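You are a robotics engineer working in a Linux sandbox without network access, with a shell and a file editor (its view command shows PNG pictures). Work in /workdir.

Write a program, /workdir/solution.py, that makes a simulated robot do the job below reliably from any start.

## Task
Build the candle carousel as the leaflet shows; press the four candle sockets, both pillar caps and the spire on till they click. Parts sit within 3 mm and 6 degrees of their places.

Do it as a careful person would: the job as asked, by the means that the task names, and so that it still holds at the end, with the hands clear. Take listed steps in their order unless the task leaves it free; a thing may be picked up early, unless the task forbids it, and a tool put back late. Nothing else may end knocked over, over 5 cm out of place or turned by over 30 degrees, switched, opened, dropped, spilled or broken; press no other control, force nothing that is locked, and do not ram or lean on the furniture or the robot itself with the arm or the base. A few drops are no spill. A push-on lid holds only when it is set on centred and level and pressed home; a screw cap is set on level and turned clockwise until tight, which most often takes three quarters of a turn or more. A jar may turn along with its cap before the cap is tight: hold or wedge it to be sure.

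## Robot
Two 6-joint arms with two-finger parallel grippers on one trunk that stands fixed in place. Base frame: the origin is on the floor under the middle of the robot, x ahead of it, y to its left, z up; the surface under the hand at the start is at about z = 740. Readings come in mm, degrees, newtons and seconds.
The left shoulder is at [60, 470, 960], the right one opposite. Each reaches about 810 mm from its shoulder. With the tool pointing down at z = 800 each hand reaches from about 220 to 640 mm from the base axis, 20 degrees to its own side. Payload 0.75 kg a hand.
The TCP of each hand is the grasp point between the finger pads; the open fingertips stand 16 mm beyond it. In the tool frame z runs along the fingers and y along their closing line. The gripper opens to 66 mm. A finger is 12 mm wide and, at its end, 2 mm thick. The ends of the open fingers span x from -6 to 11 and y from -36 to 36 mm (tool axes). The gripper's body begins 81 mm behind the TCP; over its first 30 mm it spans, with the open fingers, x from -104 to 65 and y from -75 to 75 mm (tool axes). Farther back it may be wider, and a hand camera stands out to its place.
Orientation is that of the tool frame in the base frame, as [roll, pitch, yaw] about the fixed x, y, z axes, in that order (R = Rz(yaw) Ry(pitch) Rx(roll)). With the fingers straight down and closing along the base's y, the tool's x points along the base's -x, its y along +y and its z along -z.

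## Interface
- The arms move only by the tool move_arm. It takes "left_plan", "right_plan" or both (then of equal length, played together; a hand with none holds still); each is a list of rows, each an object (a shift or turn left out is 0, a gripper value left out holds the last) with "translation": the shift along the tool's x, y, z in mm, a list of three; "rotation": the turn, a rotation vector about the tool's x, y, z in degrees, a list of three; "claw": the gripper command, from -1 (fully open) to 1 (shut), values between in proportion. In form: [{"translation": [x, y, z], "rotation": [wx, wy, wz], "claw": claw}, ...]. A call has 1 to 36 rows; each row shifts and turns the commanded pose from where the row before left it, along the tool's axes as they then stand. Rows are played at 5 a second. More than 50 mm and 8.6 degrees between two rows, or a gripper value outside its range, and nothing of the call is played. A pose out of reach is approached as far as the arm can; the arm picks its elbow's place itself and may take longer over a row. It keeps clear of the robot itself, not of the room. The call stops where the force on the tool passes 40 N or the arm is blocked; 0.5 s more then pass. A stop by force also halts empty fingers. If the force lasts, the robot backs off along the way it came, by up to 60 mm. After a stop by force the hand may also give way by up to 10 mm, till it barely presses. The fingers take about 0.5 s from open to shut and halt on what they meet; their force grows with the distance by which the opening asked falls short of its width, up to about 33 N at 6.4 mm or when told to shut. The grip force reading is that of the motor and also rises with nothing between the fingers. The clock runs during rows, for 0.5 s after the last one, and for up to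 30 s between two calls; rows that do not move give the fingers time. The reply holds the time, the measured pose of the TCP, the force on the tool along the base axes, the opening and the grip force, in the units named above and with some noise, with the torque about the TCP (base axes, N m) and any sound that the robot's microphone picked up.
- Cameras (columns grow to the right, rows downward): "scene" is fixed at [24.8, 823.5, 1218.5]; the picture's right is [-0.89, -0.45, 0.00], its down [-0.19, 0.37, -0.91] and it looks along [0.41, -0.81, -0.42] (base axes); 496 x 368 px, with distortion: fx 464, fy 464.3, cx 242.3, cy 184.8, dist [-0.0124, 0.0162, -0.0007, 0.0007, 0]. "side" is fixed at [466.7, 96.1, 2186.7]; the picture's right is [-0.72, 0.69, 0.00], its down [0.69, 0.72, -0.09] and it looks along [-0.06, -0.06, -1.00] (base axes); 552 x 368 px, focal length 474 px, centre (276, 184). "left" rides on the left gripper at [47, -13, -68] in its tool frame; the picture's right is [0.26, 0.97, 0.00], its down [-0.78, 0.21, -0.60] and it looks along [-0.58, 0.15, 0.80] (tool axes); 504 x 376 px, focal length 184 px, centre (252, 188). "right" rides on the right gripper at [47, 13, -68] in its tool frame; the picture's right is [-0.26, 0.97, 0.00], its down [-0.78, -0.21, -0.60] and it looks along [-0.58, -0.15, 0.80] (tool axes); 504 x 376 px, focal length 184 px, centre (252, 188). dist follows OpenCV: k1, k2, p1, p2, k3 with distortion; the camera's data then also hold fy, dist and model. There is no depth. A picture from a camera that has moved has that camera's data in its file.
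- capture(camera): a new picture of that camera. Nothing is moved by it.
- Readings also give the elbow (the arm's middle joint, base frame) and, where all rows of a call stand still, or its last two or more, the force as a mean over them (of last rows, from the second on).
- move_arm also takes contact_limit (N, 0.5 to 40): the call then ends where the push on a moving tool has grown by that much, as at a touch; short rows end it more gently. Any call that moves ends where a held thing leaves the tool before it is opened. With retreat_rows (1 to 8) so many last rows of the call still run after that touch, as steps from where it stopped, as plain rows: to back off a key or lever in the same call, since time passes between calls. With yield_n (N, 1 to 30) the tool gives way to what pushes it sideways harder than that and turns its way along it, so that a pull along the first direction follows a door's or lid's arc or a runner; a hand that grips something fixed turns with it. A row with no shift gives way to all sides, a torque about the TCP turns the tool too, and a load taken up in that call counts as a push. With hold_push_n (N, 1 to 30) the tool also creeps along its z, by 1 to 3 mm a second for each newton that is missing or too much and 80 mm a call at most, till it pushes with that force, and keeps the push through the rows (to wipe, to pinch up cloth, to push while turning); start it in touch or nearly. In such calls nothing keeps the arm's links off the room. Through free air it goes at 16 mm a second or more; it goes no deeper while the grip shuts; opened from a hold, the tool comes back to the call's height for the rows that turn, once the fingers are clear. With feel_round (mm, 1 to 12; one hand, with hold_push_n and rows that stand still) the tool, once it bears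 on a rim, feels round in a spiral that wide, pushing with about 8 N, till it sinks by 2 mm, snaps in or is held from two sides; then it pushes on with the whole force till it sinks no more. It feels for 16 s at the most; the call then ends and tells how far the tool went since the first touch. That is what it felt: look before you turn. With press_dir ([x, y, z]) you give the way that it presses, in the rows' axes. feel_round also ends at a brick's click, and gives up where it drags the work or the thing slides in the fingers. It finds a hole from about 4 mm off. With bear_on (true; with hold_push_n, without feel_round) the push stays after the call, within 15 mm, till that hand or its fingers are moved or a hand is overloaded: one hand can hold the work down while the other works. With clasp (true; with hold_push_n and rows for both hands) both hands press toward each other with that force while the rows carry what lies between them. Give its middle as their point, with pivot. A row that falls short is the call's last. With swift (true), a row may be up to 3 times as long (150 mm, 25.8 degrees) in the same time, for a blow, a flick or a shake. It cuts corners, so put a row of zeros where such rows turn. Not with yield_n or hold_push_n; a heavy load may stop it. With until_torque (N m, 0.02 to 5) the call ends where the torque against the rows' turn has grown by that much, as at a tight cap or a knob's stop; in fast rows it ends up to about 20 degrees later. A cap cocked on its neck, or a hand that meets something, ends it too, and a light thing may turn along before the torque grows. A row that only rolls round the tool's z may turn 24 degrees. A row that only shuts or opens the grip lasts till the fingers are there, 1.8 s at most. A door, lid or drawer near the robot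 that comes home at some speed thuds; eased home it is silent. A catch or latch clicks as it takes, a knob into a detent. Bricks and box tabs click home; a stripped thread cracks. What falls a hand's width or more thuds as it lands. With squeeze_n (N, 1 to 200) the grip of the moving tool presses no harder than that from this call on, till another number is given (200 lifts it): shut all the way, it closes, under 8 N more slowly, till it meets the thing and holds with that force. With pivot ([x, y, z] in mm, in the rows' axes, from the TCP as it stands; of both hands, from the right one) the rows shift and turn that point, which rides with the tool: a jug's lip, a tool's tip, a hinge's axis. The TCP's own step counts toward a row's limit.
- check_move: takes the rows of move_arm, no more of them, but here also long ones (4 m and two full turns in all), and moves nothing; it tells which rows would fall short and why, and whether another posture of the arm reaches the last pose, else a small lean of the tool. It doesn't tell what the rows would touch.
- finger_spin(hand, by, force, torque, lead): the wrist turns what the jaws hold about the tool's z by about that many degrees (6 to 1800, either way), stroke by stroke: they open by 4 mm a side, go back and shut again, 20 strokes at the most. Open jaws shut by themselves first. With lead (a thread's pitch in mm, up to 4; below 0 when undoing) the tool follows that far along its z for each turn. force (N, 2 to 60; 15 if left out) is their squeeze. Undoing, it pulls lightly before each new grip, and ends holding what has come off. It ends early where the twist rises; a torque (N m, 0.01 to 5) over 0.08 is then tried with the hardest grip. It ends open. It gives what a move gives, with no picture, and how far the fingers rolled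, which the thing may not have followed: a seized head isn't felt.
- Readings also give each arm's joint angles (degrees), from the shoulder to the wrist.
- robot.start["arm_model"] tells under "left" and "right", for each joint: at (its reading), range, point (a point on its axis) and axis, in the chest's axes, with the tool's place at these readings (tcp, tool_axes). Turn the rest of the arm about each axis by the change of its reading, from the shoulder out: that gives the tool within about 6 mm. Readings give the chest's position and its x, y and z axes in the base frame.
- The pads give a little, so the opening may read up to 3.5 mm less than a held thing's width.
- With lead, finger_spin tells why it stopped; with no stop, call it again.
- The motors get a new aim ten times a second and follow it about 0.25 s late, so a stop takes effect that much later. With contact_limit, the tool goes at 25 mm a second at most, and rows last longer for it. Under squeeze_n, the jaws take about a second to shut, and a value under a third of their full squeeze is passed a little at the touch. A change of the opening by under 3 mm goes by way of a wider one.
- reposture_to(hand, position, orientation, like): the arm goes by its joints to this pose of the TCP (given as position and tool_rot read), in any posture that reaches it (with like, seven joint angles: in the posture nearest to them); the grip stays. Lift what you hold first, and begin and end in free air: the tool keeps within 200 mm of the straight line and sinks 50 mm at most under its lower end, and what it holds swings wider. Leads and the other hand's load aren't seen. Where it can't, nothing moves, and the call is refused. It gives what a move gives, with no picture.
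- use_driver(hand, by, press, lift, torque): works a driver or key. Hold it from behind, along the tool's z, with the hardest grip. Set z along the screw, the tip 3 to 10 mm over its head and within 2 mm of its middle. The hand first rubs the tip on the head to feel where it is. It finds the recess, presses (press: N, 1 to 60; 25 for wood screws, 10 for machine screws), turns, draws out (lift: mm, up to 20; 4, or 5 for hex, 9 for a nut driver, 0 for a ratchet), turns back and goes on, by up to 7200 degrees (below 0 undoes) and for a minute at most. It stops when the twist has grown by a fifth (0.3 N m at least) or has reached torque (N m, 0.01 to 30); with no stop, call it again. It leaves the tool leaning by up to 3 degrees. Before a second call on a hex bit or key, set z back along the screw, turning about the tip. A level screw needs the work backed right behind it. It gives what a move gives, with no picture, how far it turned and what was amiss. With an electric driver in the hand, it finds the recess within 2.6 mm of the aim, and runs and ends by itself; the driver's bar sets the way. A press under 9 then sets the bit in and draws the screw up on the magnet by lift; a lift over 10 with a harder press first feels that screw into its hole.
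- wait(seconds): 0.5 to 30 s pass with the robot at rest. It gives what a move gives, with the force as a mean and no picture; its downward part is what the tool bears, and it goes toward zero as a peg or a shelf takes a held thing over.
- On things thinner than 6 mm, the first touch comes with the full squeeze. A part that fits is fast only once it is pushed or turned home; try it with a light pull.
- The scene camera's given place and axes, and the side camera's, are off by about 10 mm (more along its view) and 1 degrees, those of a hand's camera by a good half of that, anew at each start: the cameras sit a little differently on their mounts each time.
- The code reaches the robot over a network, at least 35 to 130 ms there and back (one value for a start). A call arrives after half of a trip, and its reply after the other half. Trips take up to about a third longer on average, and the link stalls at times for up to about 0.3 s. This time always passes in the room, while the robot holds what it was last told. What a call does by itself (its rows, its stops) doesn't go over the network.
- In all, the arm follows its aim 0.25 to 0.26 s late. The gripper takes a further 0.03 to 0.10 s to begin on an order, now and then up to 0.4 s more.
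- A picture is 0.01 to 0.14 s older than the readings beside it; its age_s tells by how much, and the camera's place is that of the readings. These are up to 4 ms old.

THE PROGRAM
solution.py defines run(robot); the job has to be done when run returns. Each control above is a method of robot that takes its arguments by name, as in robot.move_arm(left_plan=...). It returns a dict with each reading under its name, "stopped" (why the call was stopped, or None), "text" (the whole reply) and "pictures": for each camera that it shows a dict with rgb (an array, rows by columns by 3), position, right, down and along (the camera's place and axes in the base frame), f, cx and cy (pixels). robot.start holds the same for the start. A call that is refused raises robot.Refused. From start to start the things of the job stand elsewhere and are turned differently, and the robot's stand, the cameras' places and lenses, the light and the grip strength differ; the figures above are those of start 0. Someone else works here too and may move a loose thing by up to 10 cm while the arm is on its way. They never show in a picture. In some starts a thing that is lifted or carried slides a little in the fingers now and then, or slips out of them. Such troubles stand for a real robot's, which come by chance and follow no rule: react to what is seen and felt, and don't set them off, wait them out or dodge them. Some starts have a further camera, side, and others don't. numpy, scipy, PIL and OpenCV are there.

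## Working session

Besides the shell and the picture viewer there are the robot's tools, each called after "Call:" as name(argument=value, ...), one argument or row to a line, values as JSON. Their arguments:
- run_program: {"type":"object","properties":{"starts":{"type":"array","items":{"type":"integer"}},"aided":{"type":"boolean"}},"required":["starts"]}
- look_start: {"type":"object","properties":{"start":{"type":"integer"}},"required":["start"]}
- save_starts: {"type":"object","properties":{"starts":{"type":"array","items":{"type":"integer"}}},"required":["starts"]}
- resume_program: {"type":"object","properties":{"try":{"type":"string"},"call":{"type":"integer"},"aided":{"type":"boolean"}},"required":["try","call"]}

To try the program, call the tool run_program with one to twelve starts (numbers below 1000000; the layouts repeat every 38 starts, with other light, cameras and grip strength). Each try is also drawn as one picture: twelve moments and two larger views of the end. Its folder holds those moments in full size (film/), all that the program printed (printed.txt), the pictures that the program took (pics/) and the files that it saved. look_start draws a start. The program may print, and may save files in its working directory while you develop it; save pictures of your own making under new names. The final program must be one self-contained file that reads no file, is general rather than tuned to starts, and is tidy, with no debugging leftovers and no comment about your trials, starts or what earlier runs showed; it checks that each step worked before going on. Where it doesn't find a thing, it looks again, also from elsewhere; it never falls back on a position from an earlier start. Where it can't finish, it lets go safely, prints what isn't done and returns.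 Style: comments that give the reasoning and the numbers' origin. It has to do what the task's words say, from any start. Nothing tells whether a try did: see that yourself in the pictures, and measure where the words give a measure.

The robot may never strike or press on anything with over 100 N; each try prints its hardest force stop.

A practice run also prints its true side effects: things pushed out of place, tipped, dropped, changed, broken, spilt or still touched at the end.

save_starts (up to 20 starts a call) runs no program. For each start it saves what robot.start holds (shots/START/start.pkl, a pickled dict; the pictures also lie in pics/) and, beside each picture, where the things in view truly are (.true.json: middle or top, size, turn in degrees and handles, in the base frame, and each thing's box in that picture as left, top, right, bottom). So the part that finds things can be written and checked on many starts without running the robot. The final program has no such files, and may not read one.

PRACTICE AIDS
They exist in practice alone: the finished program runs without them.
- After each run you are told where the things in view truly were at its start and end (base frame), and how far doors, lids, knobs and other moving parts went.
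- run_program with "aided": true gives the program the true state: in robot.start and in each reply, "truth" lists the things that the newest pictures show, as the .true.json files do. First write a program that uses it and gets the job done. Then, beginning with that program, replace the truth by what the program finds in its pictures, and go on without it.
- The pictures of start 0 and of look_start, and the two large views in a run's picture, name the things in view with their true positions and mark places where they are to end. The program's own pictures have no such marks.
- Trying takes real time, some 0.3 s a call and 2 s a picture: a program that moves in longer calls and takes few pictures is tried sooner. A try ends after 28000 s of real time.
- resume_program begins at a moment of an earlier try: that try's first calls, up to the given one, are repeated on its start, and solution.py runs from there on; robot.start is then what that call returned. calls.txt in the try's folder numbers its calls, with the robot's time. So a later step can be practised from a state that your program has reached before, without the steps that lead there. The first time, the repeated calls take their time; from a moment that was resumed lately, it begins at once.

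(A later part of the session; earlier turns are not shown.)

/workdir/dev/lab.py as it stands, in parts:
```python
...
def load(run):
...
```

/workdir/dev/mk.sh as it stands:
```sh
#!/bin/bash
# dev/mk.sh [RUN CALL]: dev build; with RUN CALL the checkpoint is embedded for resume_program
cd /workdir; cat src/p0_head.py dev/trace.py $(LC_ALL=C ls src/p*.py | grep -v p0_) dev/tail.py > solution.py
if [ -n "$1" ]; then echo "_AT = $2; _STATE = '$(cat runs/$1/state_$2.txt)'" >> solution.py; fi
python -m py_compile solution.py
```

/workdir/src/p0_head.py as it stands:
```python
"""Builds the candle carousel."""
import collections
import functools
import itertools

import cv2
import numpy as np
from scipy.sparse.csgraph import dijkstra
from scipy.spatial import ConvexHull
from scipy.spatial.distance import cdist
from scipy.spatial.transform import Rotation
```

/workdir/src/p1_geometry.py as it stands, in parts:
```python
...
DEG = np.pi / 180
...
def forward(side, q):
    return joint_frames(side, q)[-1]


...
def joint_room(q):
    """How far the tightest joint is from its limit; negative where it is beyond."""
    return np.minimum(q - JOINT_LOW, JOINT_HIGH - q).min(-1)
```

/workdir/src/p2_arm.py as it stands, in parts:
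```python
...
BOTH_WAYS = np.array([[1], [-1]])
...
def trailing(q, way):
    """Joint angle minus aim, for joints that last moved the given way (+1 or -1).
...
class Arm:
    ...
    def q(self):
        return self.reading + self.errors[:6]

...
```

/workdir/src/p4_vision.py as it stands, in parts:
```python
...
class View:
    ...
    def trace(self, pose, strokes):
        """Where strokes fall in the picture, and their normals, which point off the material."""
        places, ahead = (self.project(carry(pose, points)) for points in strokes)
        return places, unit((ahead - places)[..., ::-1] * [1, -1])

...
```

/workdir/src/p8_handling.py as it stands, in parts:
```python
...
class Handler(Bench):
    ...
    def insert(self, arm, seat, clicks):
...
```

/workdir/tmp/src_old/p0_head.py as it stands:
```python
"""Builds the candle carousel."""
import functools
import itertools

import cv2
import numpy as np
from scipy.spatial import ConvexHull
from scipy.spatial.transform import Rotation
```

```bash
cd /workdir
grep -E "^(STATION|ASIDE|DRAWN|TURN|MOVE|PLACED|TROUBLE|FOUND)|lowered|HEARD" runs/014_start12/trace.txt | cut -c1-130; grep STATE runs/014_start12/trace.txt | tail -1
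```

```text
STATION [546.5 13.7 740.0] [404.0 4.0 740.0] 75.68
  lowered 5.66 of 5 [1.9 -1.2 -5.7] False
TROUBLE the base is not where it was t 196.90
STATION [511.5 13.8 740.3] [404.0 4.0 740.0] 75.82
  lowered 6.56 of 5 [1.4 -3.6 -6.6] False
DRAWN [407.1 2.5 740.4] 78.68
MOVE candle socket left cost 2.84 grasp 3 [332.5 191.8 748.3] [451.9 -64.5 758.5] final
  lowered 4.90 of 8 [0.7 -1.9 -4.9] False
  HEARD snap
PLACED candle socket [-0.4 -0.1 0.7] 3.85 t 332.50 truth [333.0, 306.0] z [750.0, 776.0] tilt 0
MOVE candle socket left cost 1.95 grasp 1 [331.2 247.9 748.7] [474.8 46.7 757.9] final
  lowered 3.85 of 8 [0.2 -0.4 -3.8] False
  HEARD snap
PLACED candle socket [-0.2 0.1 -0.0] 0.40 t 400.30 truth [333.0, 305.0] z [750.0, 776.0] tilt 0
MOVE candle socket left cost 2.17 grasp 1 [330.5 304.0 749.1] [340.6 -42.6 758.3] final
  lowered 0.54 of 8 [1.1 -2.1 -0.5] False
  lowered -0.91 of 8 [1.4 -1.0 0.9] False
  lowered -1.32 of 8 [0.9 -3.1 1.3] False
  lowered 2.09 of 8 [-0.6 -1.5 -2.1] False
  HEARD snap
PLACED candle socket [-0.7 -0.1 0.4] 0.35 t 513.50 truth [344.0, -43.0] z [750.0, 776.0] tilt 0
MOVE candle socket left cost 1.81 grasp 0 [329.4 361.6 748.5] [364.7 69.0 757.3] final
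  lowered 4.74 of 8 [0.8 -0.8 -4.7] False
  HEARD snap
PLACED candle socket [0.3 0.3 0.4] 2.28 t 582.40 truth [367.0, 68.0] z [750.0, 777.0] tilt 2
MOVE bush right cost 1.24 grasp 1 [479.6 -268.1 739.4] [408.2 2.3 758.3] final
  lowered 10.17 of 14 [0.5 0.8 -10.2] False
PLACED bush [0.3 -0.0 4.2] 0.57 t 648.90 truth [412.0, 2.0] z [748.0, 768.0] tilt 0
MOVE turntable right cost 0.62 grasp 2 [636.9 -320.5 751.9] [408.6 2.7 768.7] final
  lowered -0.77 of 15 [2.2 3.2 0.8] False
  lowered 9.67 of 15 [4.6 5.4 -9.7] False
PLACED turntable [0.7 0.7 4.5] 0.27 t 726.60 truth [412.0, 2.0] z [757.0, 948.0] tilt 0
MOVE tree left cost 3.65 grasp 4 [347.3 -153.0 740.9] [405.7 34.1 779.9] final
  lowered 1.15 of 6 [4.2 -1.8 -1.2] False
  lowered 2.45 of 6 [4.8 -0.3 -2.4] False
  lowered 8.64 of 6 [5.9 -0.5 -8.6] False
PLACED tree [0.2 0.3 0.1] 0.63 t 847.10 truth [421.0, 32.0] z [774.0, 826.0] tilt 0
MOVE tree right cost 3.94 grasp 4 [472.3 -142.7 741.0] [378.6 -5.9 780.8] final
  lowered 9.28 of 6 [-3.1 5.6 -9.3] False
PLACED tree [-1.1 3.2 -1.1] 1.00 t 913.10 truth [380.0, 0.0] z [774.0, 826.0] tilt 0
MOVE tree right cost 4.33 grasp 5 [416.2 -181.9 740.7] [430.2 -20.2 780.5] final
  lowered 7.22 of 6 [2.9 1.4 -7.2] False
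PLACED tree [-0.5 0.1 -0.1] 0.24 t 973.30 truth [430.0, -22.0] z [774.0, 826.0] tilt 0
MOVE pillar right cost 4.03 grasp 5 [634.7 -174.8 744.5] [422.3 73.7 757.9] final
  lowered 13.88 of 14 [4.3 2.4 -13.9] False
PLACED pillar [0.7 -0.0 -0.7] 0.52 t 1044.60 truth [426.0, 72.0] z [745.0, 893.0] tilt 0
MOVE pillar right cost 0.84 grasp 2 [635.1 -229.7 744.2] [394.1 -68.0 758.1] final
  lowered -1.88 of 14 [3.6 4.4 1.9] False
  lowered 12.73 of 14 [3.1 3.8 -12.7] False
PLACED pillar [-0.3 -0.8 3.2] 0.06 t 1123.50 truth [397.0, -69.0] z [745.0, 893.0] tilt 0
MOVE candle left cost 1.10 grasp 1 [388.7 193.7 742.9] [365.1 69.4 776.5] relay
  lowered 17.37 of 15 [1.2 -0.6 -17.4] False
PLACED candle [-0.7 0.1 -1.9] 2.43 t 1187.50 truth [368.0, 67.0] z [761.0, 835.0] tilt 3
MOVE candle right cost 1.79 grasp 3 [363.2 68.2 760.5] [454.1 -65.6 777.5] final
  lowered 16.28 of 15 [0.1 3.2 -16.3] False
PLACED candle [0.2 -0.3 -0.5] 1.59 t 1257.80 truth [457.0, -65.0] z [761.0, 834.0] tilt 1
MOVE candle left cost 2.00 grasp 1 [387.2 248.8 742.2] [475.6 47.1 775.8] final
  lowered 2.02 of 15 [2.0 -1.3 -2.0] False
  lowered 15.26 of 15 [4.4 -2.2 -15.3] False
PLACED candle [3.7 -3.9 -0.6] 0.78 t 1346.50 truth [479.0, 46.0] z [761.0, 834.0] tilt 1
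MOVE candle left cost 1.58 grasp 1 [386.3 305.3 742.1] [342.7 -46.5 776.7] final
  lowered 0.60 of 15 [1.9 -1.9 -0.6] False
  lowered 15.66 of 15 [1.8 -1.1 -15.7] False
PLACED candle [0.4 1.1 -1.2] 1.26 t 1435.90 truth [345.0, -44.0] z [761.0, 834.0] tilt 0
MOVE candle left cost 1.53 grasp 1 [385.0 361.2 742.9] [363.3 67.1 777.6] final
  lowered 16.50 of 15 [1.4 -0.1 -16.5] False
PLACED candle [-0.7 -0.4 -2.3] 1.71 t 1496.20 truth [367.0, 67.0] z [761.0, 834.0] tilt 1
MOVE cross bar right cost 2.74 grasp 1 [387.9 -357.9 739.4] [408.2 3.0 893.1] final
  lowered 1.79 of 30 [1.1 1.6 -1.8] False
  lowered 1.70 of 30 [1.1 2.3 -1.7] False
  lowered 35.52 of 30 [1.3 0.2 -35.5] False
  lowered 11.51 of 20 [2.6 3.9 -11.5] False
PLACED cross bar [2.4 0.3 6.7] 1.87 t 1631.60 truth [412.0, 1.0] z [874.0, 905.0] tilt 7
MOVE pillar cap right cost 2.87 grasp 1 [463.7 -201.4 739.2] [395.7 -67.9 894.9] final
  HEARD snap
  lowered 11.77 of 10 [2.1 2.2 -11.8] True
PLACED pillar cap [-0.0 -0.7 -0.5] 1.43 t 1688.10 
MOVE pillar cap left cost 6.89 grasp 1 [458.4 236.3 738.2] [421.0 73.1 894.1] final
  HEARD snap
  lowered 10.41 of 10 [1.4 -1.3 -10.4] True
PLACED pillar cap [0.8 -0.1 -0.2] 3.69 t 1757.50 
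MOVE fan left cost 1.07 grasp 2 [572.8 369.8 739.4] [410.1 -0.2 951.0] final
  lowered 3.12 of 41 [0.8 -1.2 -3.1] False
  lowered 2.55 of 41 [1.9 -2.6 -2.6] False
  lowered 2.14 of 41 [2.0 -2.3 -2.1] False
  lowered 2.02 of 41 [1.7 -2.0 -2.0] False
TROUBLE the fan does not go in t 1867.10
  lowered 2.24 of 41 [1.8 -1.5 -2.2] False
  lowered 41.68 of 41 [2.7 -2.5 -41.7] False
PLACED fan [0.6 -0.8 -0.4] 0.27 t 1930.00 truth [411.0, 1.0] z [908.0, 940.0] tilt 0
MOVE spire right cost 1.65 grasp 2 [545.2 -371.5 739.0] [407.6 2.7 949.6] final
  HEARD snap
  lowered 9.92 of 9 [1.4 2.3 -9.9] True
PLACED spire [-1.9 0.2 -3.1] 1.59 t 1998.90 
STATE 1170 real 3093.67 cpu 64.27
```

View /workdir/runs/014_start12/film.png

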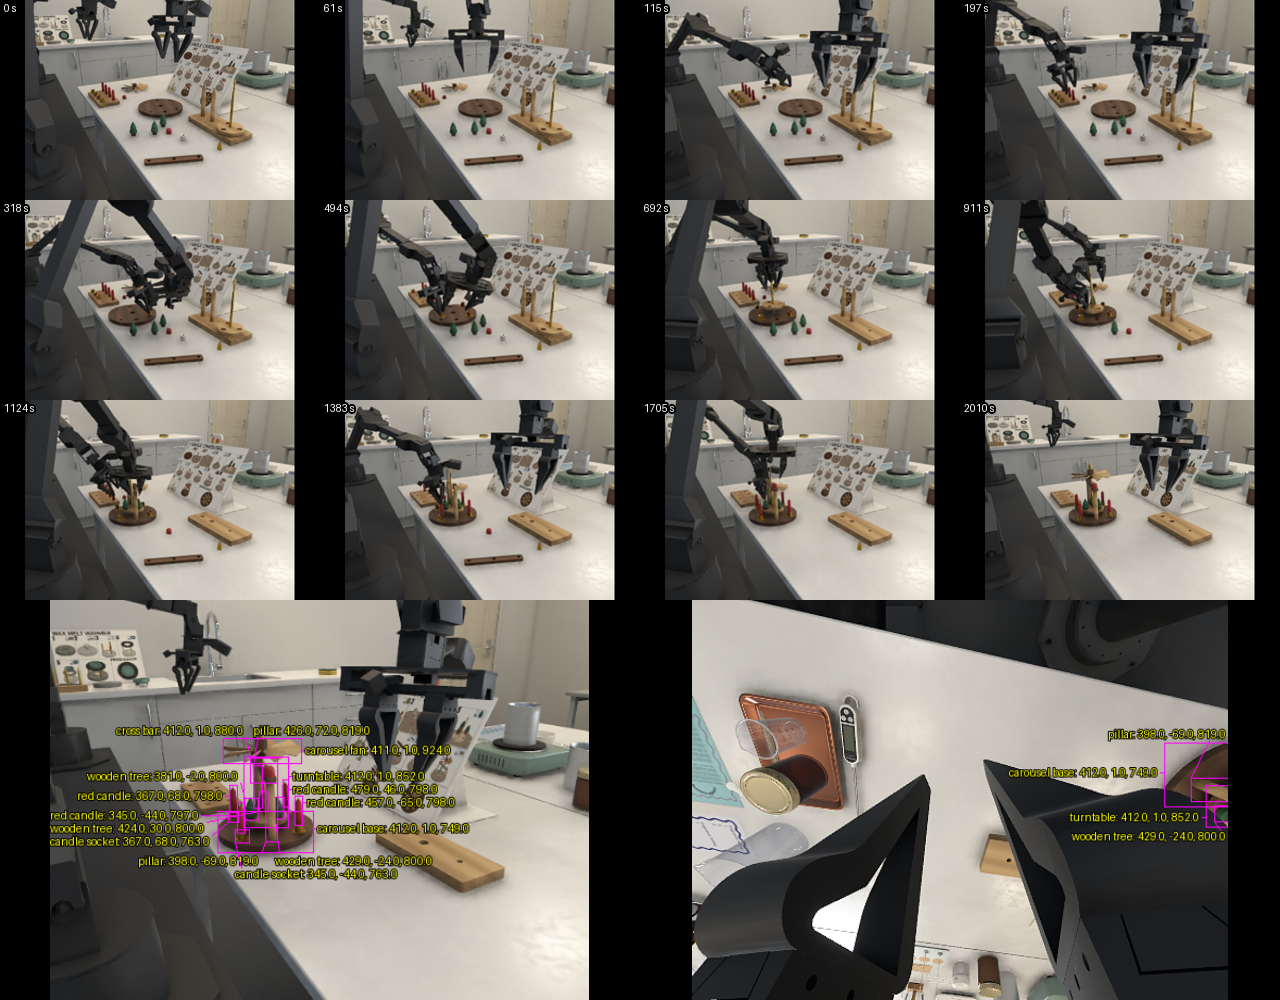

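```bash
cd /workdir && cat > dev/sum.sh <<'EOF'
#!/bin/bash
# short summary of a run's trace
awk '/^MOVE|^ASIDE/{s=$0; sub(/ \[.*/,"",s); printf "\n%s", s; next} /lowered/{printf " L%.0f", $2; next} /HEARD/{printf " %s", $2; next} /^  #/{n=$1; next} /^TROUBLE|^FOUND|^TURN|GiveUp|Error/{printf "\n  !%s %s", n, substr($0,1,130); next} /^PLACED/{s=$0; sub(/^[^[]*/,"",s); sub(/truth \[[^]]*\]/,"",s); printf " %s %s", n, s}' /workdir/runs/$1/trace.txt; echo
EOF
chmod +x dev/sum.sh; for s in 0 5 20 3; do echo == $s; dev/sum.sh 014_start$s; done
```

```text
== 0
 L8
MOVE candle socket left cost 2.82 grasp 2 L6 snap #35 [0.1 0.1 0.1] 0.51 t 253.40  z [750.0, 776.0] tilt 0
MOVE candle socket left cost 2.07 grasp 1 L2
  !#40 TROUBLE the left arm was stopped: stopped in row 3 (left hand): the force on the tool passed its limit at 40 N (the readings are f
  !#49 TROUBLE the base is not where it was t 340.60
  !#54 TROUBLE the base is not where it was t 376.80
  !#56 <run_path>.GiveUp: not to be found: candle socket
== 5

ASIDE cross bar L-0 L7
MOVE candle socket left cost 3.91 grasp 4 L-15 L5 snap #43 [0.1 -0.3 -0.0] 0.69 t 311.70  z [750.0, 776.0] tilt 0
MOVE candle socket left cost 2.55 grasp 2 L2
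  !#50 TROUBLE the base is not where it was t 372.30
  !#57 TROUBLE the left arm was stopped: stopped in row 15 (left hand): the force on the tool passed its limit at 40 N (the readings are 
  !#57 TROUBLE the candle socket cannot be put down as it is held t 423.50
  !#57 TROUBLE the candle socket cannot be put down as it is held t 426.10
  !#57 TROUBLE the candle socket cannot be put down as it is held t 428.60
  !#57 <run_path>.GiveUp: the candle socket cannot be put down as it is held
== 20

ASIDE tree L-2 L7
MOVE candle socket left cost 3.00 grasp 3 L4 snap #40 [0.8 -0.4 0.3] 1.17 t 310.60  z [750.0, 776.0] tilt 0
MOVE candle socket left cost 2.31 grasp 1 L4 snap #49 [-0.3 0.3 0.9] 2.47 t 374.50  z [750.0, 776.0] tilt 0
MOVE candle socket left cost 2.10 grasp 1 L4 snap #58 [-0.5 0.1 1.0] 2.02 t 442.90  z [750.0, 777.0] tilt 2
MOVE candle socket left cost 1.75 grasp 0 L5 snap #67 [-0.2 0.4 1.0] 3.65 t 514.10  z [750.0, 778.0] tilt 4
MOVE bush right cost 1.40 grasp 1 L-14 L-46 L-57 L-75
  !#110 TROUBLE the bush does not go in t 934.90 L-14 L-7 L21
  !#143 TROUBLE the bush is not where it was t 1135.00
== 3
 L6
MOVE candle socket right cost 3.24 grasp 4
  !#29 TROUBLE the fingers missed the candle socket t 224.50
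MOVE candle socket right cost 3.28 grasp 4 L4 snap #38 [-0.1 0.0 0.1] 0.57 t 296.40  z [750.0, 776.0] tilt 0
MOVE candle socket left cost 2.59 grasp 2 L2 snap #47 [-0.2 0.2 1.3] 5.18 t 359.80  z [750.0, 776.0] tilt 0
MOVE candle socket left cost 2.68 grasp 1 L7 snap #54 [-0.2 -0.1 -0.0] 0.23 t 424.40  z [750.0, 776.0] tilt 0
MOVE candle socket left cost 2.14 grasp 0 L6 snap #61 [0.0 -0.0 -0.2] 0.09 t 490.00  z [750.0, 776.0] tilt 0
MOVE bush left cost 2.18 grasp 3 L4 L2 L9 #72 [0.5 0.2 4.0] 0.11 t 573.50  z [748.0, 768.0] tilt 0
MOVE turntable right cost 0.69 grasp 2 L6
  !#81 TROUBLE the base is not where it was t 639.00
  !#86 TROUBLE the base is not where it was t 672.80 L12 #97 [0.6 1.3 5.2] 0.46 t 733.50  z [757.0, 948.0] tilt 0
MOVE tree left cost 3.57 grasp 4 L11 #104 [0.5 -0.7 -2.3] 2.90 t 804.60  z [774.0, 826.0] tilt 0
MOVE tree right cost 4.08 grasp 4 L3 #111 [0.3 0.3 0.1] 0.38 t 864.30  z [774.0, 826.0] tilt 0
MOVE tree right cost 4.37 grasp 5 L11 #118 [-0.2 -1.0 0.4] 0.96 t 917.30  z [774.0, 826.0] tilt 0
MOVE pillar right cost 5.06 grasp 13 L12 #127 [0.8 -1.1 0.3] 0.21 t 984.00  z [745.0, 893.0] tilt 0
MOVE pillar right cost 0.68 grasp 2 L-1 L10 #140 [-0.1 -0.7 3.4] 0.11 t 1060.70  z [745.0, 893.0] tilt 0
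MOVE candle right cost 3.98 grasp 4 L16 #147 [0.1 -0.3 -0.3] 1.15 t 1129.30  z [761.0, 834.0] tilt 2
MOVE candle left cost 5.80 grasp 4 L4 L16 #160 [0.5 -0.2 -0.0] 0.16 t 1218.20  z [761.0, 835.0] tilt 1
MOVE candle left cost 2.17 grasp 1 L16 #173 [-0.6 0.4 -0.5] 0.98 t 1301.20  z [761.0, 834.0] tilt 0
MOVE candle left cost 1.75 grasp 0 L17 #180 [-0.4 -0.6 -0.3] 0.66 t 1361.20  z [761.0, 834.0] tilt 0
MOVE cross bar right cost 2.93 grasp 2
  !#182 TROUBLE the right arm was stopped: stopped in row 7 (right hand): the force on the tool passed its limit at 44 N (the readings are
MOVE cross bar right cost 2.93 grasp 2 L35 L25 #202 [0.7 -0.0 -0.1] 3.16 t 1489.70  z [875.0, 885.0] tilt 0
MOVE pillar cap left cost 1.42 grasp 1 snap L11 #209 [-2.0 2.3 1.8] 0.72 t 1551.90 
MOVE pillar cap right cost 1.66 grasp 1 snap L13 #216 [0.9 0.5 -0.8] 1.14 t 1610.20 
MOVE fan left cost 1.74 grasp 2 L41 #223 [0.8 -0.7 -0.8] 0.24 t 1683.80  z [908.0, 940.0] tilt 0
MOVE spire right cost 2.62 grasp 3 L10
  !#228 TROUBLE the right arm was stopped: stopped in row 3 (right hand): the force on the tool passed its limit at 44 N (the readings are L10
  !#231 TROUBLE the right arm was stopped: stopped in row 3 (right hand): the force on the tool passed its limit at 40 N (the readings are L2 L8 L5 L5
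  !#260 TROUBLE the spire does not go in t 1930.40 L7 L6
  !#277 TROUBLE the base is not where it was t 2007.10
  !#288 TROUBLE the base is not where it was t 2047.50
  !#288 <run_path>.GiveUp: the base is not where it was
```

```bash
cd /workdir && p(){ sed -n "/#$2 /,/#$3 /p" runs/014_start$1/trace.txt | grep -v "^  #" | cut -c1-140; }; p 0 39 41; echo; p 5 47 51; echo; p 3 181 183; echo; p 3 227 229
```

```text
   fit base [0.7 -0.8 1.7 -0.0 0.0 0.1] [92.0]
   fit candle socket [-0.4 0.0 1.9 -2.0 -1.2 -0.1] [91.5]
   gauge 0.48 off [-2.8 -0.6 13.2] lean 0.41 [np.float64(0.1)]
    inch left want [2.8 0.6 0.0] step [7.3 0.7 4.3] miss [-0.2 -2.0 1.0]
    inch left want [-0.2 -2.0 1.0] step [-2.5 -3.3 1.0] miss [-0.3 -0.1 0.1]
    inch left want [-0.3 -0.1 -4.5] step [0.3 -1.1 -4.3] miss [-0.6 1.2 -1.4]
    inch left want [-0.6 1.2 -3.9] step [0.3 -0.3 -3.0] miss [-0.0 1.5 -0.2]
    inch left want [-0.0 1.5 -2.7] step [1.3 3.8 -0.1] miss [-0.8 2.5 -2.4]
    inch left want [-0.8 2.5 -4.9] step [-0.7 1.3 -6.5] miss [-0.9 2.7 -4.9]
    inch left want [-0.9 2.7 -7.4] step [-0.5 0.9 -5.8] miss [-1.5 3.4 -7.2]
  lowered 2.24 of 8 [1.5 -3.4 -2.2] False
  press 5 [352.5 -38.1 757.4] False
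  press 9 [350.9 -35.6 753.3] False
  press 13 [350.5 -34.6 752.8] False
  press 17 [350.0 -33.6 752.1] False
TROUBLE the left arm was stopped: stopped in row 3 (left hand): the force on the tool passed its limit at 40 N (the readings are from after 
  travel right [380.0 -470.0 1000.0] gap 45.00 miss [0.7 0.8 -1.5 -0.2 0.2 0.2] t 323.40
  travel left [350.9 -34.9 798.1] gap 13.86 miss [3.7 -1.5 6.4 -0.5 -0.2 0.1] t 325.50
  viewpoint right 3.85 260.63 0.00
  travel right [407.7 -200.9 873.9] gap 34.42 miss [-1.7 0.1 0.2 -0.0 0.4 0.4] t 330.10

   fit base [1.5 -0.3 1.8 -0.0 -0.2 -0.1] [89.4]
   fit candle socket [0.0 0.1 0.3 0.0 0.0 -0.3] [80.9]
   gauge 0.39 off [-2.0 1.4 13.5] lean 0.43 [np.float64(0.4)]
    inch left want [2.0 -1.4 0.0] step [6.1 -1.1 4.4] miss [0.6 -1.7 2.2]
    inch left want [0.6 -1.7 2.2] step [-2.0 -3.3 2.2] miss [-0.3 0.0 -0.4]
    inch left want [-0.3 0.0 -4.5] step [0.2 -0.9 -4.2] miss [-0.3 -0.0 -0.7]
    inch left want [-0.3 -0.0 -3.2] step [-0.4 -0.1 -4.0] miss [-0.0 1.9 -0.6]
    inch left want [-0.0 1.9 -3.1] step [1.8 4.0 -1.7] miss [-0.3 2.3 -1.6]
    inch left want [-0.3 2.3 -4.1] step [-0.3 0.7 -4.9] miss [-0.8 2.9 -3.9]
    inch left want [-0.8 2.9 -6.4] step [-0.4 0.9 -5.8] miss [-2.3 4.4 -6.2]
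  lowered 2.42 of 8 [2.3 -4.4 -2.4] False
  press 5 [412.1 -59.1 755.0] False
  press 9 [411.5 -58.4 754.5] False
  press 13 [409.9 -56.5 753.2] False
  press 17 [407.6 -53.7 750.8] False
  press 21 [406.1 -51.4 748.6] False
  press 25 [405.9 -51.3 748.4] False
   fit base [-2.3 0.5 3.5 0.3 1.3 0.4] [54.8]
TROUBLE the base is not where it was t 372.30
  travel right [380.0 -470.0 1000.0] gap 18.51 miss [-1.0 0.3 -3.5 0.2 0.2 -0.0] t 383.50
  viewpoint right -7.56 354.32 0.67
  travel right [544.5 -163.1 983.2] gap 38.41 miss [-2.8 -2.4 -0.9 0.1 0.4 0.1] t 389.30

   measure cross bar 0.70 [-0.2 2.1 0.1]
   fit cross bar [0.1 -0.1 0.6 0.1 0.1 0.1] [87.0]
  travel right [318.8 -200.8 781.1] gap 26.60 miss [0.9 -1.6 -1.1 0.1 0.6 -0.1] t 1371.30
   measure cross bar 0.37 [0.1 -0.0 -0.5]
   fit cross bar [1.9 -0.1 0.2 0.1 -0.2 -0.3] [55.8]
TROUBLE the right arm was stopped: stopped in row 7 (right hand): the force on the tool passed its limit at 44 N (the readings are from afte
  travel left [380.0 470.0 1000.0] gap 29.32 miss [1.5 1.2 -20.8 -1.0 -0.7 0.3] t 1388.20
  travel right [380.0 -470.0 1000.0] gap 37.29 miss [0.3 1.6 -1.9 0.3 0.1 0.2] t 1393.50
STATE 760 real 2114.82 cpu 45.57
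MOVE cross bar right cost 2.93 grasp 2 [321.3 -178.2 738.9] [453.9 7.2 894.0] final
  viewpoint right 2.52 187.14 0.00
  travel right [317.0 -246.6 811.3] gap 45.00 miss [-1.3 -0.6 0.3 0.0 0.5 0.1] t 1398.20

   fit base [0.6 2.5 1.0 0.1 0.1 0.5] [83.9]
   fit spire [-1.7 -1.6 1.4 0.4 -0.5 2.7] turntable [-0.3 -0.4 -0.1 0.3 0.1 -2.5] [77.6 83.1]
   gauge 0.38 off [-0.7 -0.6 16.8] lean 0.13 [np.float64(0.3)]
    inch right want [0.7 0.6 -0.8] step [0.5 1.7 4.0] miss [1.1 1.8 1.2]
    inch right want [1.1 1.8 1.2] step [1.2 1.6 1.2] miss [0.0 0.5 0.7]
    inch right want [0.0 0.5 -4.5] step [1.0 1.0 -5.2] miss [-0.9 -0.6 -1.1]
    inch right want [-0.9 -0.6 -3.6] step [-2.6 -3.1 1.7] miss [-0.0 0.5 1.3]
    inch right want [-0.0 0.5 -1.2] step [-0.0 -0.1 -2.3] miss [-0.1 0.3 -0.4]
    inch right want [-0.1 0.3 -2.9] step [0.1 -0.0 -3.7] miss [0.1 0.5 0.1]
    inch right want [0.1 0.3 -2.4] step [-0.0 -0.2 -2.8] miss [0.6 0.9 1.1]
    inch right want [0.3 0.6 -1.4] step [-0.2 -0.3 -2.4] miss [-0.6 -0.4 -1.2]
    inch right want [-0.2 0.1 -3.7] step [0.6 0.4 -6.1] miss [-0.9 -1.2 -3.6]
    inch right want [-0.6 -0.6 -6.1] step [0.7 0.2 -9.1] miss [-2.1 -2.1 -5.9]
  lowered 9.71 of 9 [2.7 2.7 -9.7] False
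  press 5 [456.4 10.0 940.3] False
  press 9 [455.5 8.4 940.1] False
  press 13 [454.4 7.6 940.0] False
  press 17 [452.8 5.6 939.9] False
  press 21 [452.5 5.5 939.8] False
TROUBLE the right arm was stopped: stopped in row 3 (right hand): the force on the tool passed its limit at 44 N (the readings are from afte
  travel left [380.0 470.0 1000.0] gap 41.57 miss [3.6 0.2 -24.1 -0.7 -0.2 -0.3] t 1751.50
  travel right [453.6 7.3 974.9] gap 15.00 miss [0.2 -0.8 2.8 0.2 0.2 -0.2] t 1756.10
  viewpoint left 2.43 191.13 0.00
  travel left [352.8 62.6 980.1] gap 39.64 miss [1.4 1.7 -17.5 -0.4 -0.6 -0.0] t 1762.30
```

```bash
cd /workdir && cat >> dev/lab.py <<'EOF'
def moves(run):
    f=open(glob.glob(f'/workdir/runs/{run}')[0]+'/moves.pkl','rb'); L=[]
    try:
        while True: L.append(pickle.load(f))
    except EOFError: return L
EOF
cat > tmp/t3.py <<'EOF'
import sys; sys.path.insert(0,'/workdir/dev')
from lab import *
np.set_printoptions(precision=1)
for run,t0,t1 in (('014_start0',292,308),('014_start3',1722,1742)):
  for m in moves(run):
    if t0<m['t']<t1: print(m['t'],m['side'][0],m['by'],'dq',(m['reading']-m['before'][1])/DEG,'lag',(m['reading']-m['aims'][-1])/DEG,'F',m['force'])
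EOF
python tmp/t3.py
```

```text
292.4 l follow dq [-13.7  38.9 -67.5 -18.3  22.9  70.8] lag [-0.1  0.3  0.2  0.4  0.3 -0.4] F [0.6, -1.6, 1.3]
297.1 r follow dq [ 22.9  21.7  12.1  49.4 -37.8 -53.1] lag [-0.2  0.5 -0.2 -0.6  0.4  0.6] F [0.1, 0.1, 1.6]
299.1 l inch dq [ 0.4  0.4 -0.6 -0.1  0.7  0.7] lag [-0.4  0.3  1.2  0.4 -0.2 -0.5] F [-5.0, 7.1, -0.1]
300.3 l inch dq [-0.1  0.2 -0.6  0.   0.4 -0.2] lag [-0.   0.3  1.2  0.4 -0.3 -0.2] F [-3.8, 6.8, 1.0]
301.5 l inch dq [-0.   0.6 -0.6  0.   0.  -0.1] lag [-0.   0.3  1.   0.4  0.  -0.2] F [-4.2, 7.2, 0.7]
302.8 l inch dq [-0.1  0.5 -0.3 -0.  -0.  -0. ] lag [-0.1  0.4  0.8  0.4  0.3 -0.3] F [-3.3, 5.7, 0.1]
304.0 l inch dq [ 0.  -0.1  0.4  0.  -0.8  0.1] lag [-0.4  0.9  0.1  0.4  0.1 -0.5] F [3.1, -5.7, 5.8]
305.4 l inch dq [-0.  -0.3  0.7 -0.  -0.8  0. ] lag [-0.4  0.3 -0.   0.5  0.3 -0.6] F [0.8, -2.4, 10.3]
306.6 l inch dq [ 0.  -0.1  0.4  0.  -0.7  0.1] lag [-0.4 -0.2 -0.2  0.5  0.5 -0.5] F [0.4, -0.2, 13.0]
307.8 l press dq [ 0.2 -0.1  0.2 -0.5 -0.4  0.5] lag [-0.3 -0.9 -0.4 -0.  -0.2  0. ] F [0.9, -1.6, 14.9]
1723.3 l set_opening dq [-0.1 -0.   0.1  0.  -0.1 -0. ] lag [-0.5 -0.7 -2.3  5.2  3.3 -6.2] F [0.8, -0.5, 2.0]
1725.0 r inch dq [-0.   0.2 -0.2  0.   0.6 -0. ] lag [ 0.1  0.4  0.8  0.2  0.2 -0.2] F [-4.9, -6.8, -2.2]
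1726.0 r inch dq [ 0.   0.4 -0.9  0.   0.5  0. ] lag [ 0.1  0.3  1.1  0.2  0.1 -0.2] F [-4.9, -7.4, -1.3]
1727.2 r inch dq [-0.   0.5 -0.2 -0.  -0.2 -0. ] lag [ 0.1  0.4  0.6  0.2  0.6 -0.2] F [-3.3, -4.2, -0.3]
1728.4 r inch dq [-0.   0.   0.8 -0.  -0.4 -0. ] lag [ 0.1  1.5 -0.2  0.2  0.6 -0.2] F [4.0, 4.9, 0.5]
1729.4 r inch dq [ 0.  -0.   0.2 -0.  -0.3 -0. ] lag [ 0.1  1.4 -0.3  0.2  0.7 -0.2] F [3.3, 4.0, 1.2]
1730.6 r inch dq [ 0.  -0.   0.6  0.  -0.6  0. ] lag [ 0.2  1.3 -0.3  0.2  0.7 -0.2] F [3.6, 4.8, 0.9]
1731.6 r inch dq [-0.  -0.   0.7 -0.  -0.6  0. ] lag [ 0.2  1.3 -0.1  0.2  0.7 -0.2] F [4.2, 4.7, 1.0]
1732.6 r inch dq [-0.  -0.   0.2  0.  -0.7  0. ] lag [ 0.2  1.3 -0.4  0.2  0.5 -0.2] F [4.7, 6.6, 3.6]
1734.0 r inch dq [ 0.  -0.2  0.7  0.  -1.2  0. ] lag [ 0.2  0.8 -0.4  0.2  0.2 -0.2] F [3.5, 5.7, 6.9]
1735.6 r inch dq [-0.  -0.1  0.5 -0.  -1.3 -0. ] lag [ 0.2  0.2 -0.8  0.2  0.4 -0.2] F [3.7, 4.0, 10.1]
1736.8 r press dq [ 0.  -0.3  0.5 -0.4 -0.1  0.5] lag [ 0.2 -0.8 -0.8 -0.2 -0.6  0.3] F [3.1, 4.1, 15.0]
1738.0 r press dq [ 0.  -0.2  0.2 -0.1  0.4  0. ] lag [ 0.2 -1.5 -1.  -0.3 -0.9  0.3] F [0.5, 1.4, 17.8]
1739.2 r press dq [ 0.  -0.1  0.   0.1  0.4 -0. ] lag [ 0.2 -2.1 -1.4 -0.3 -1.1  0.3] F [0.6, 1.9, 25.3]
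1740.6 r press dq [ 0.  -0.1 -0.1  0.   0.9 -0. ] lag [ 0.2 -2.7 -1.8 -0.3 -0.9  0.3] F [-1.1, -1.0, 28.5]
1741.8 r press dq [-0.  -0.  -0.   0.1  0.1 -0.1] lag [ 0.2 -3.2 -2.2 -0.2 -1.4  0.2] F [2.4, 2.5, 34.0]
```

```bash
cd /workdir && cat > tmp/seq.py <<'EOF'
import sys; sys.path.insert(0,'/workdir/dev')
from lab import *
def sequences(pattern):
  S=[]
  for d in sorted(glob.glob('/workdir/runs/'+pattern)):
    cur={}
    for m in moves(os.path.basename(d)):
        s=m['side']; m['run']=os.path.basename(d)
        if m['by']=='follow': cur[s]=[m]; S.append(cur[s])
        elif cur.get(s) and m['by']=='inch' and m['free']: cur[s].append(m)
        else: cur[s]=None
  return S
if __name__=='__main__':
  S=[s for s in sequences('014_*') if len(s)>2]; print(len(S),sum(map(len,S)))
  im=np.full((800,1200,3),255,np.uint8)
  for s in S:
    f=s[0]; q=f['reading']+f['errors'][:6]
    for m in s[1:]:
        c=trailing(q,BOTH_WAYS).mean(0)+f['reading']-f['aims'][-1]-trailing(q,f['way'])
        x=(m['before'][1]-m['aims'][-1]-c)/DEG; y=(m['reading']-m['aims'][-1]-c)/DEG
        for j in range(6):
            cv2.circle(im,(int(200+400*(j%3)+np.clip(x[j],-2.4,2.4)*80),int(200+400*(j//3)-np.clip(y[j],-1.2,1.2)*160)),1,(255,0,0) if f['way'][j]>0 else (0,0,255),-1)
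  for j in range(6):
    o=np.array([200+400*(j%3),200+400*(j//3)])
    for k in (-1,-.5,0,.5,1): cv2.line(im,(o[0]-190,int(o[1]+k*160)),(o[0]+190,int(o[1]+k*160)),(200,200,200))
    cv2.line(im,tuple(o+[-80,160]),tuple(o+[80,-160]),(0,160,0))
  cv2.imwrite('/workdir/tmp/a.png',im)
EOF
python tmp/seq.py
```

```text
179 1034
```

View /workdir/tmp/a.png

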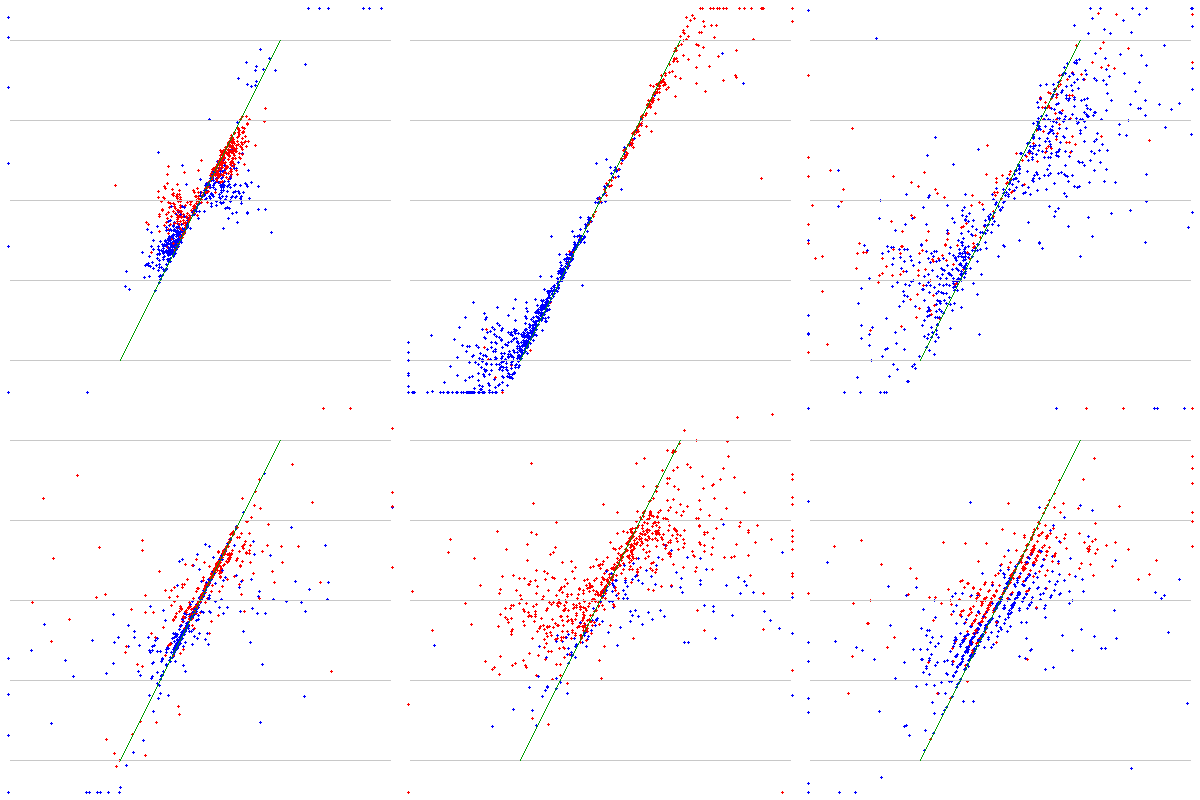

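```bash
cd /workdir && cat > tmp/t4.py <<'EOF'
from seq import *
S=[s for s in sequences('014_*') if len(s)>7]
im=np.full((900,1400,3),255,np.uint8)
for k,s in enumerate(S[::max(len(S)//7,1)][:7]):
  for r,j in enumerate((0,1,2,4)):
    a=np.array([m['aims'][-1][j] for m in s])/DEG; q=np.array([m['reading'][j] for m in s])/DEG
    sc=[120,50,50,70][r]
    P=np.c_[100+200*k+(a-(a.max()+a.min())/2)*sc,112+225*r-(q-q.mean())*sc].astype(int)
    for d in np.arange(-2,2.1,.25):
        c=np.array([100+200*k+d*sc,112+225*r]); 
        if abs(d*sc)<70: cv2.line(im,tuple((c+[-60,60]).astype(int)),tuple((c+[60,-60]).astype(int)),(225,225,225))
    cv2.polylines(im,[P.astype(np.int32)],False,(255,0,0),1,cv2.LINE_AA)
    for i,p in enumerate(P): cv2.circle(im,tuple(map(int,p)),2,(0,0,255),-1); cv2.putText(im,str(i),tuple(map(int,p+3)),0,.3,(0,0,0))
cv2.imwrite('/workdir/tmp/a.png',im)
EOF
cd tmp && python t4.py
```

```text
(no output)
```

View /workdir/tmp/a.png

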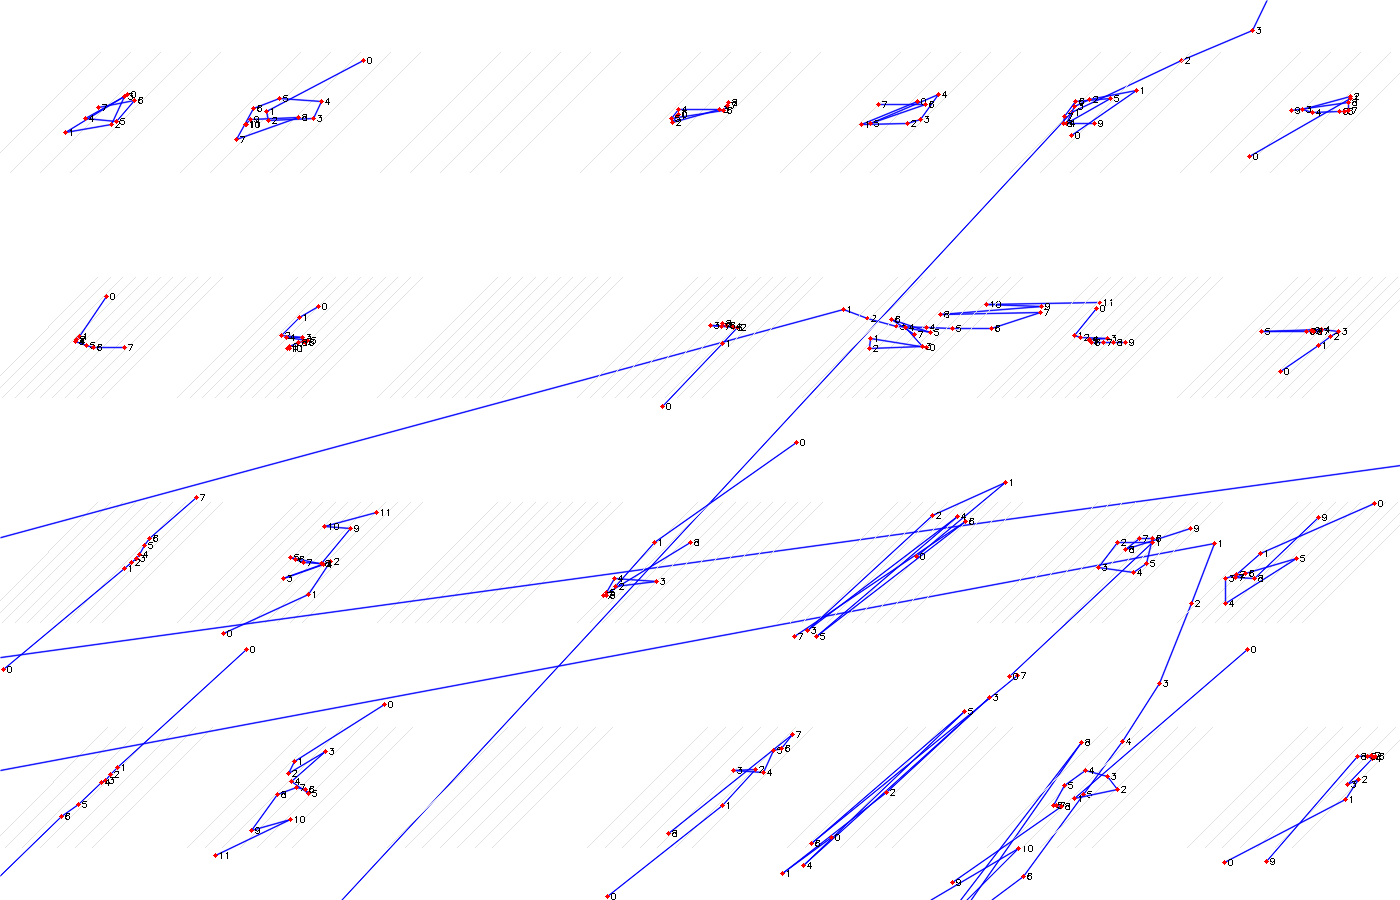

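```bash
cd /workdir && cat > tmp/t5.py <<'EOF'
from seq import *
from scipy.optimize import least_squares
S=[s[:8] for s in sequences('014_*') if len(s)>3 and abs(s[0]['reading']-s[0]['aims'][-1]-trailing(s[0]['reading'],s[0]['way'])).max()<.9*DEG and joint_room(s[0]['reading'])>3*DEG and s[:8][-1]['t']-s[0]['t']<30]
dt=.05; N=int(33/dt); A=np.zeros((N,len(S),6)); obs=[]; Q=np.array([s[0]['reading'] for s in S])
for i,s in enumerate(S):
    t0=s[0]['t']-3; T=[];V=[]
    for m in s:
        n=len(m['aims']); tt=m['t']-.5-.2*np.arange(n,-1,-1); T+=list(tt); V+=[m['before'][0]]+list(m['aims'])
        obs.append((int(round((m['t']-t0)/dt)),i,m['reading']/DEG,m is s[0]))
    for j in range(6): A[:,i,j]=np.interp(t0+dt*np.arange(N),T,np.array(V)[:,j])/DEG
k=np.array([min(o[0],N-1) for o in obs]); ii=np.array([o[1] for o in obs]); Y=np.array([o[2] for o in obs]); first=np.array([o[3] for o in obs])
# gravity-like loads
l1=np.sin(Q[:,1]+.2); l2=np.sin(Q[:,1]+Q[:,2]); F=forward('left',np.c_[0*Q[:,0],Q[:,1:]]); l3=F[:,0,2]
def sim(j,p):
    w=abs(p[0]+p[4]*l1+p[5]*l2+p[6]*l3); a=A[:,:,j]; q=a[0].copy(); f=a[0].copy(); out=np.zeros_like(a)
    for n in range(N):
        f+=(a[max(n-2,0)]-f)*(1-np.exp(-dt/abs(p[3])))
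        e=f-q; c=np.clip(e,-w,w); q=q+(e-c)*(1-np.exp(-dt/abs(p[1])))+c*dt*p[2]; out[n]=q
    r=Y[:,j]-out[k,ii]; off=np.bincount(ii,r)/np.bincount(ii)
    return r-off[ii],off
print(len(S),len(obs))
for j in range(6):
    p0=[[.2,.6,.45,.25,.3,.25][j],.12,.03,.05,0,0,0]
    R=least_squares(lambda p:np.r_[sim(j,p)[0],.05*(p-p0)],p0,loss='soft_l1',f_scale=.04,diff_step=1e-3,x_scale=.1,max_nfev=30)
    r,off=sim(j,R.x); X=np.c_[l1*0+1,l1,l2,l3]; b=np.linalg.lstsq(X,off,rcond=None)[0]
    print(j,np.round(R.x,3),'mad %.3f rms %.3f first %.3f'%(1.48*np.median(abs(r)),r.std(),r[first].std()),'off',b,'%.2f'%(off-X@b).std())
EOF
cd tmp && python t5.py
```

```text
115 671
0 [ 0.1  -0.12  0.18  0.17  0.02  0.05 -0.01] mad 0.047 rms 0.053 first 0.072 off [-0.08 -0.03  0.03  0.27] 0.14
1 [ 0.31  0.32  0.02  0.07  0.64 -0.3   0.64] mad 0.050 rms 0.074 first 0.118 off [-0.07  0.97  0.6   0.01] 0.28
2 [ 0.25  0.01  0.24  0.25 -0.15  0.3  -0.05] mad 0.132 rms 0.160 first 0.212 off [ 0.08 -0.73  0.8   0.66] 0.43
3 [ 0.04  0.15  0.05  0.06  0.13  0.06 -0.09] mad 0.041 rms 0.088 first 0.139 off [ 0.05 -0.2  -0.03  0.33] 0.29
4 [ 0.17  0.03  0.3   0.14  0.05  0.02 -0.01] mad 0.080 rms 0.109 first 0.149 off [-0.17  0.55 -0.06 -0.16] 0.33
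5 [ 0.05  0.15  0.41  0.    0.07  0.12 -0.11] mad 0.075 rms 0.119 first 0.168 off [-0.25 -0.13  0.49 -0.13] 0.29
```

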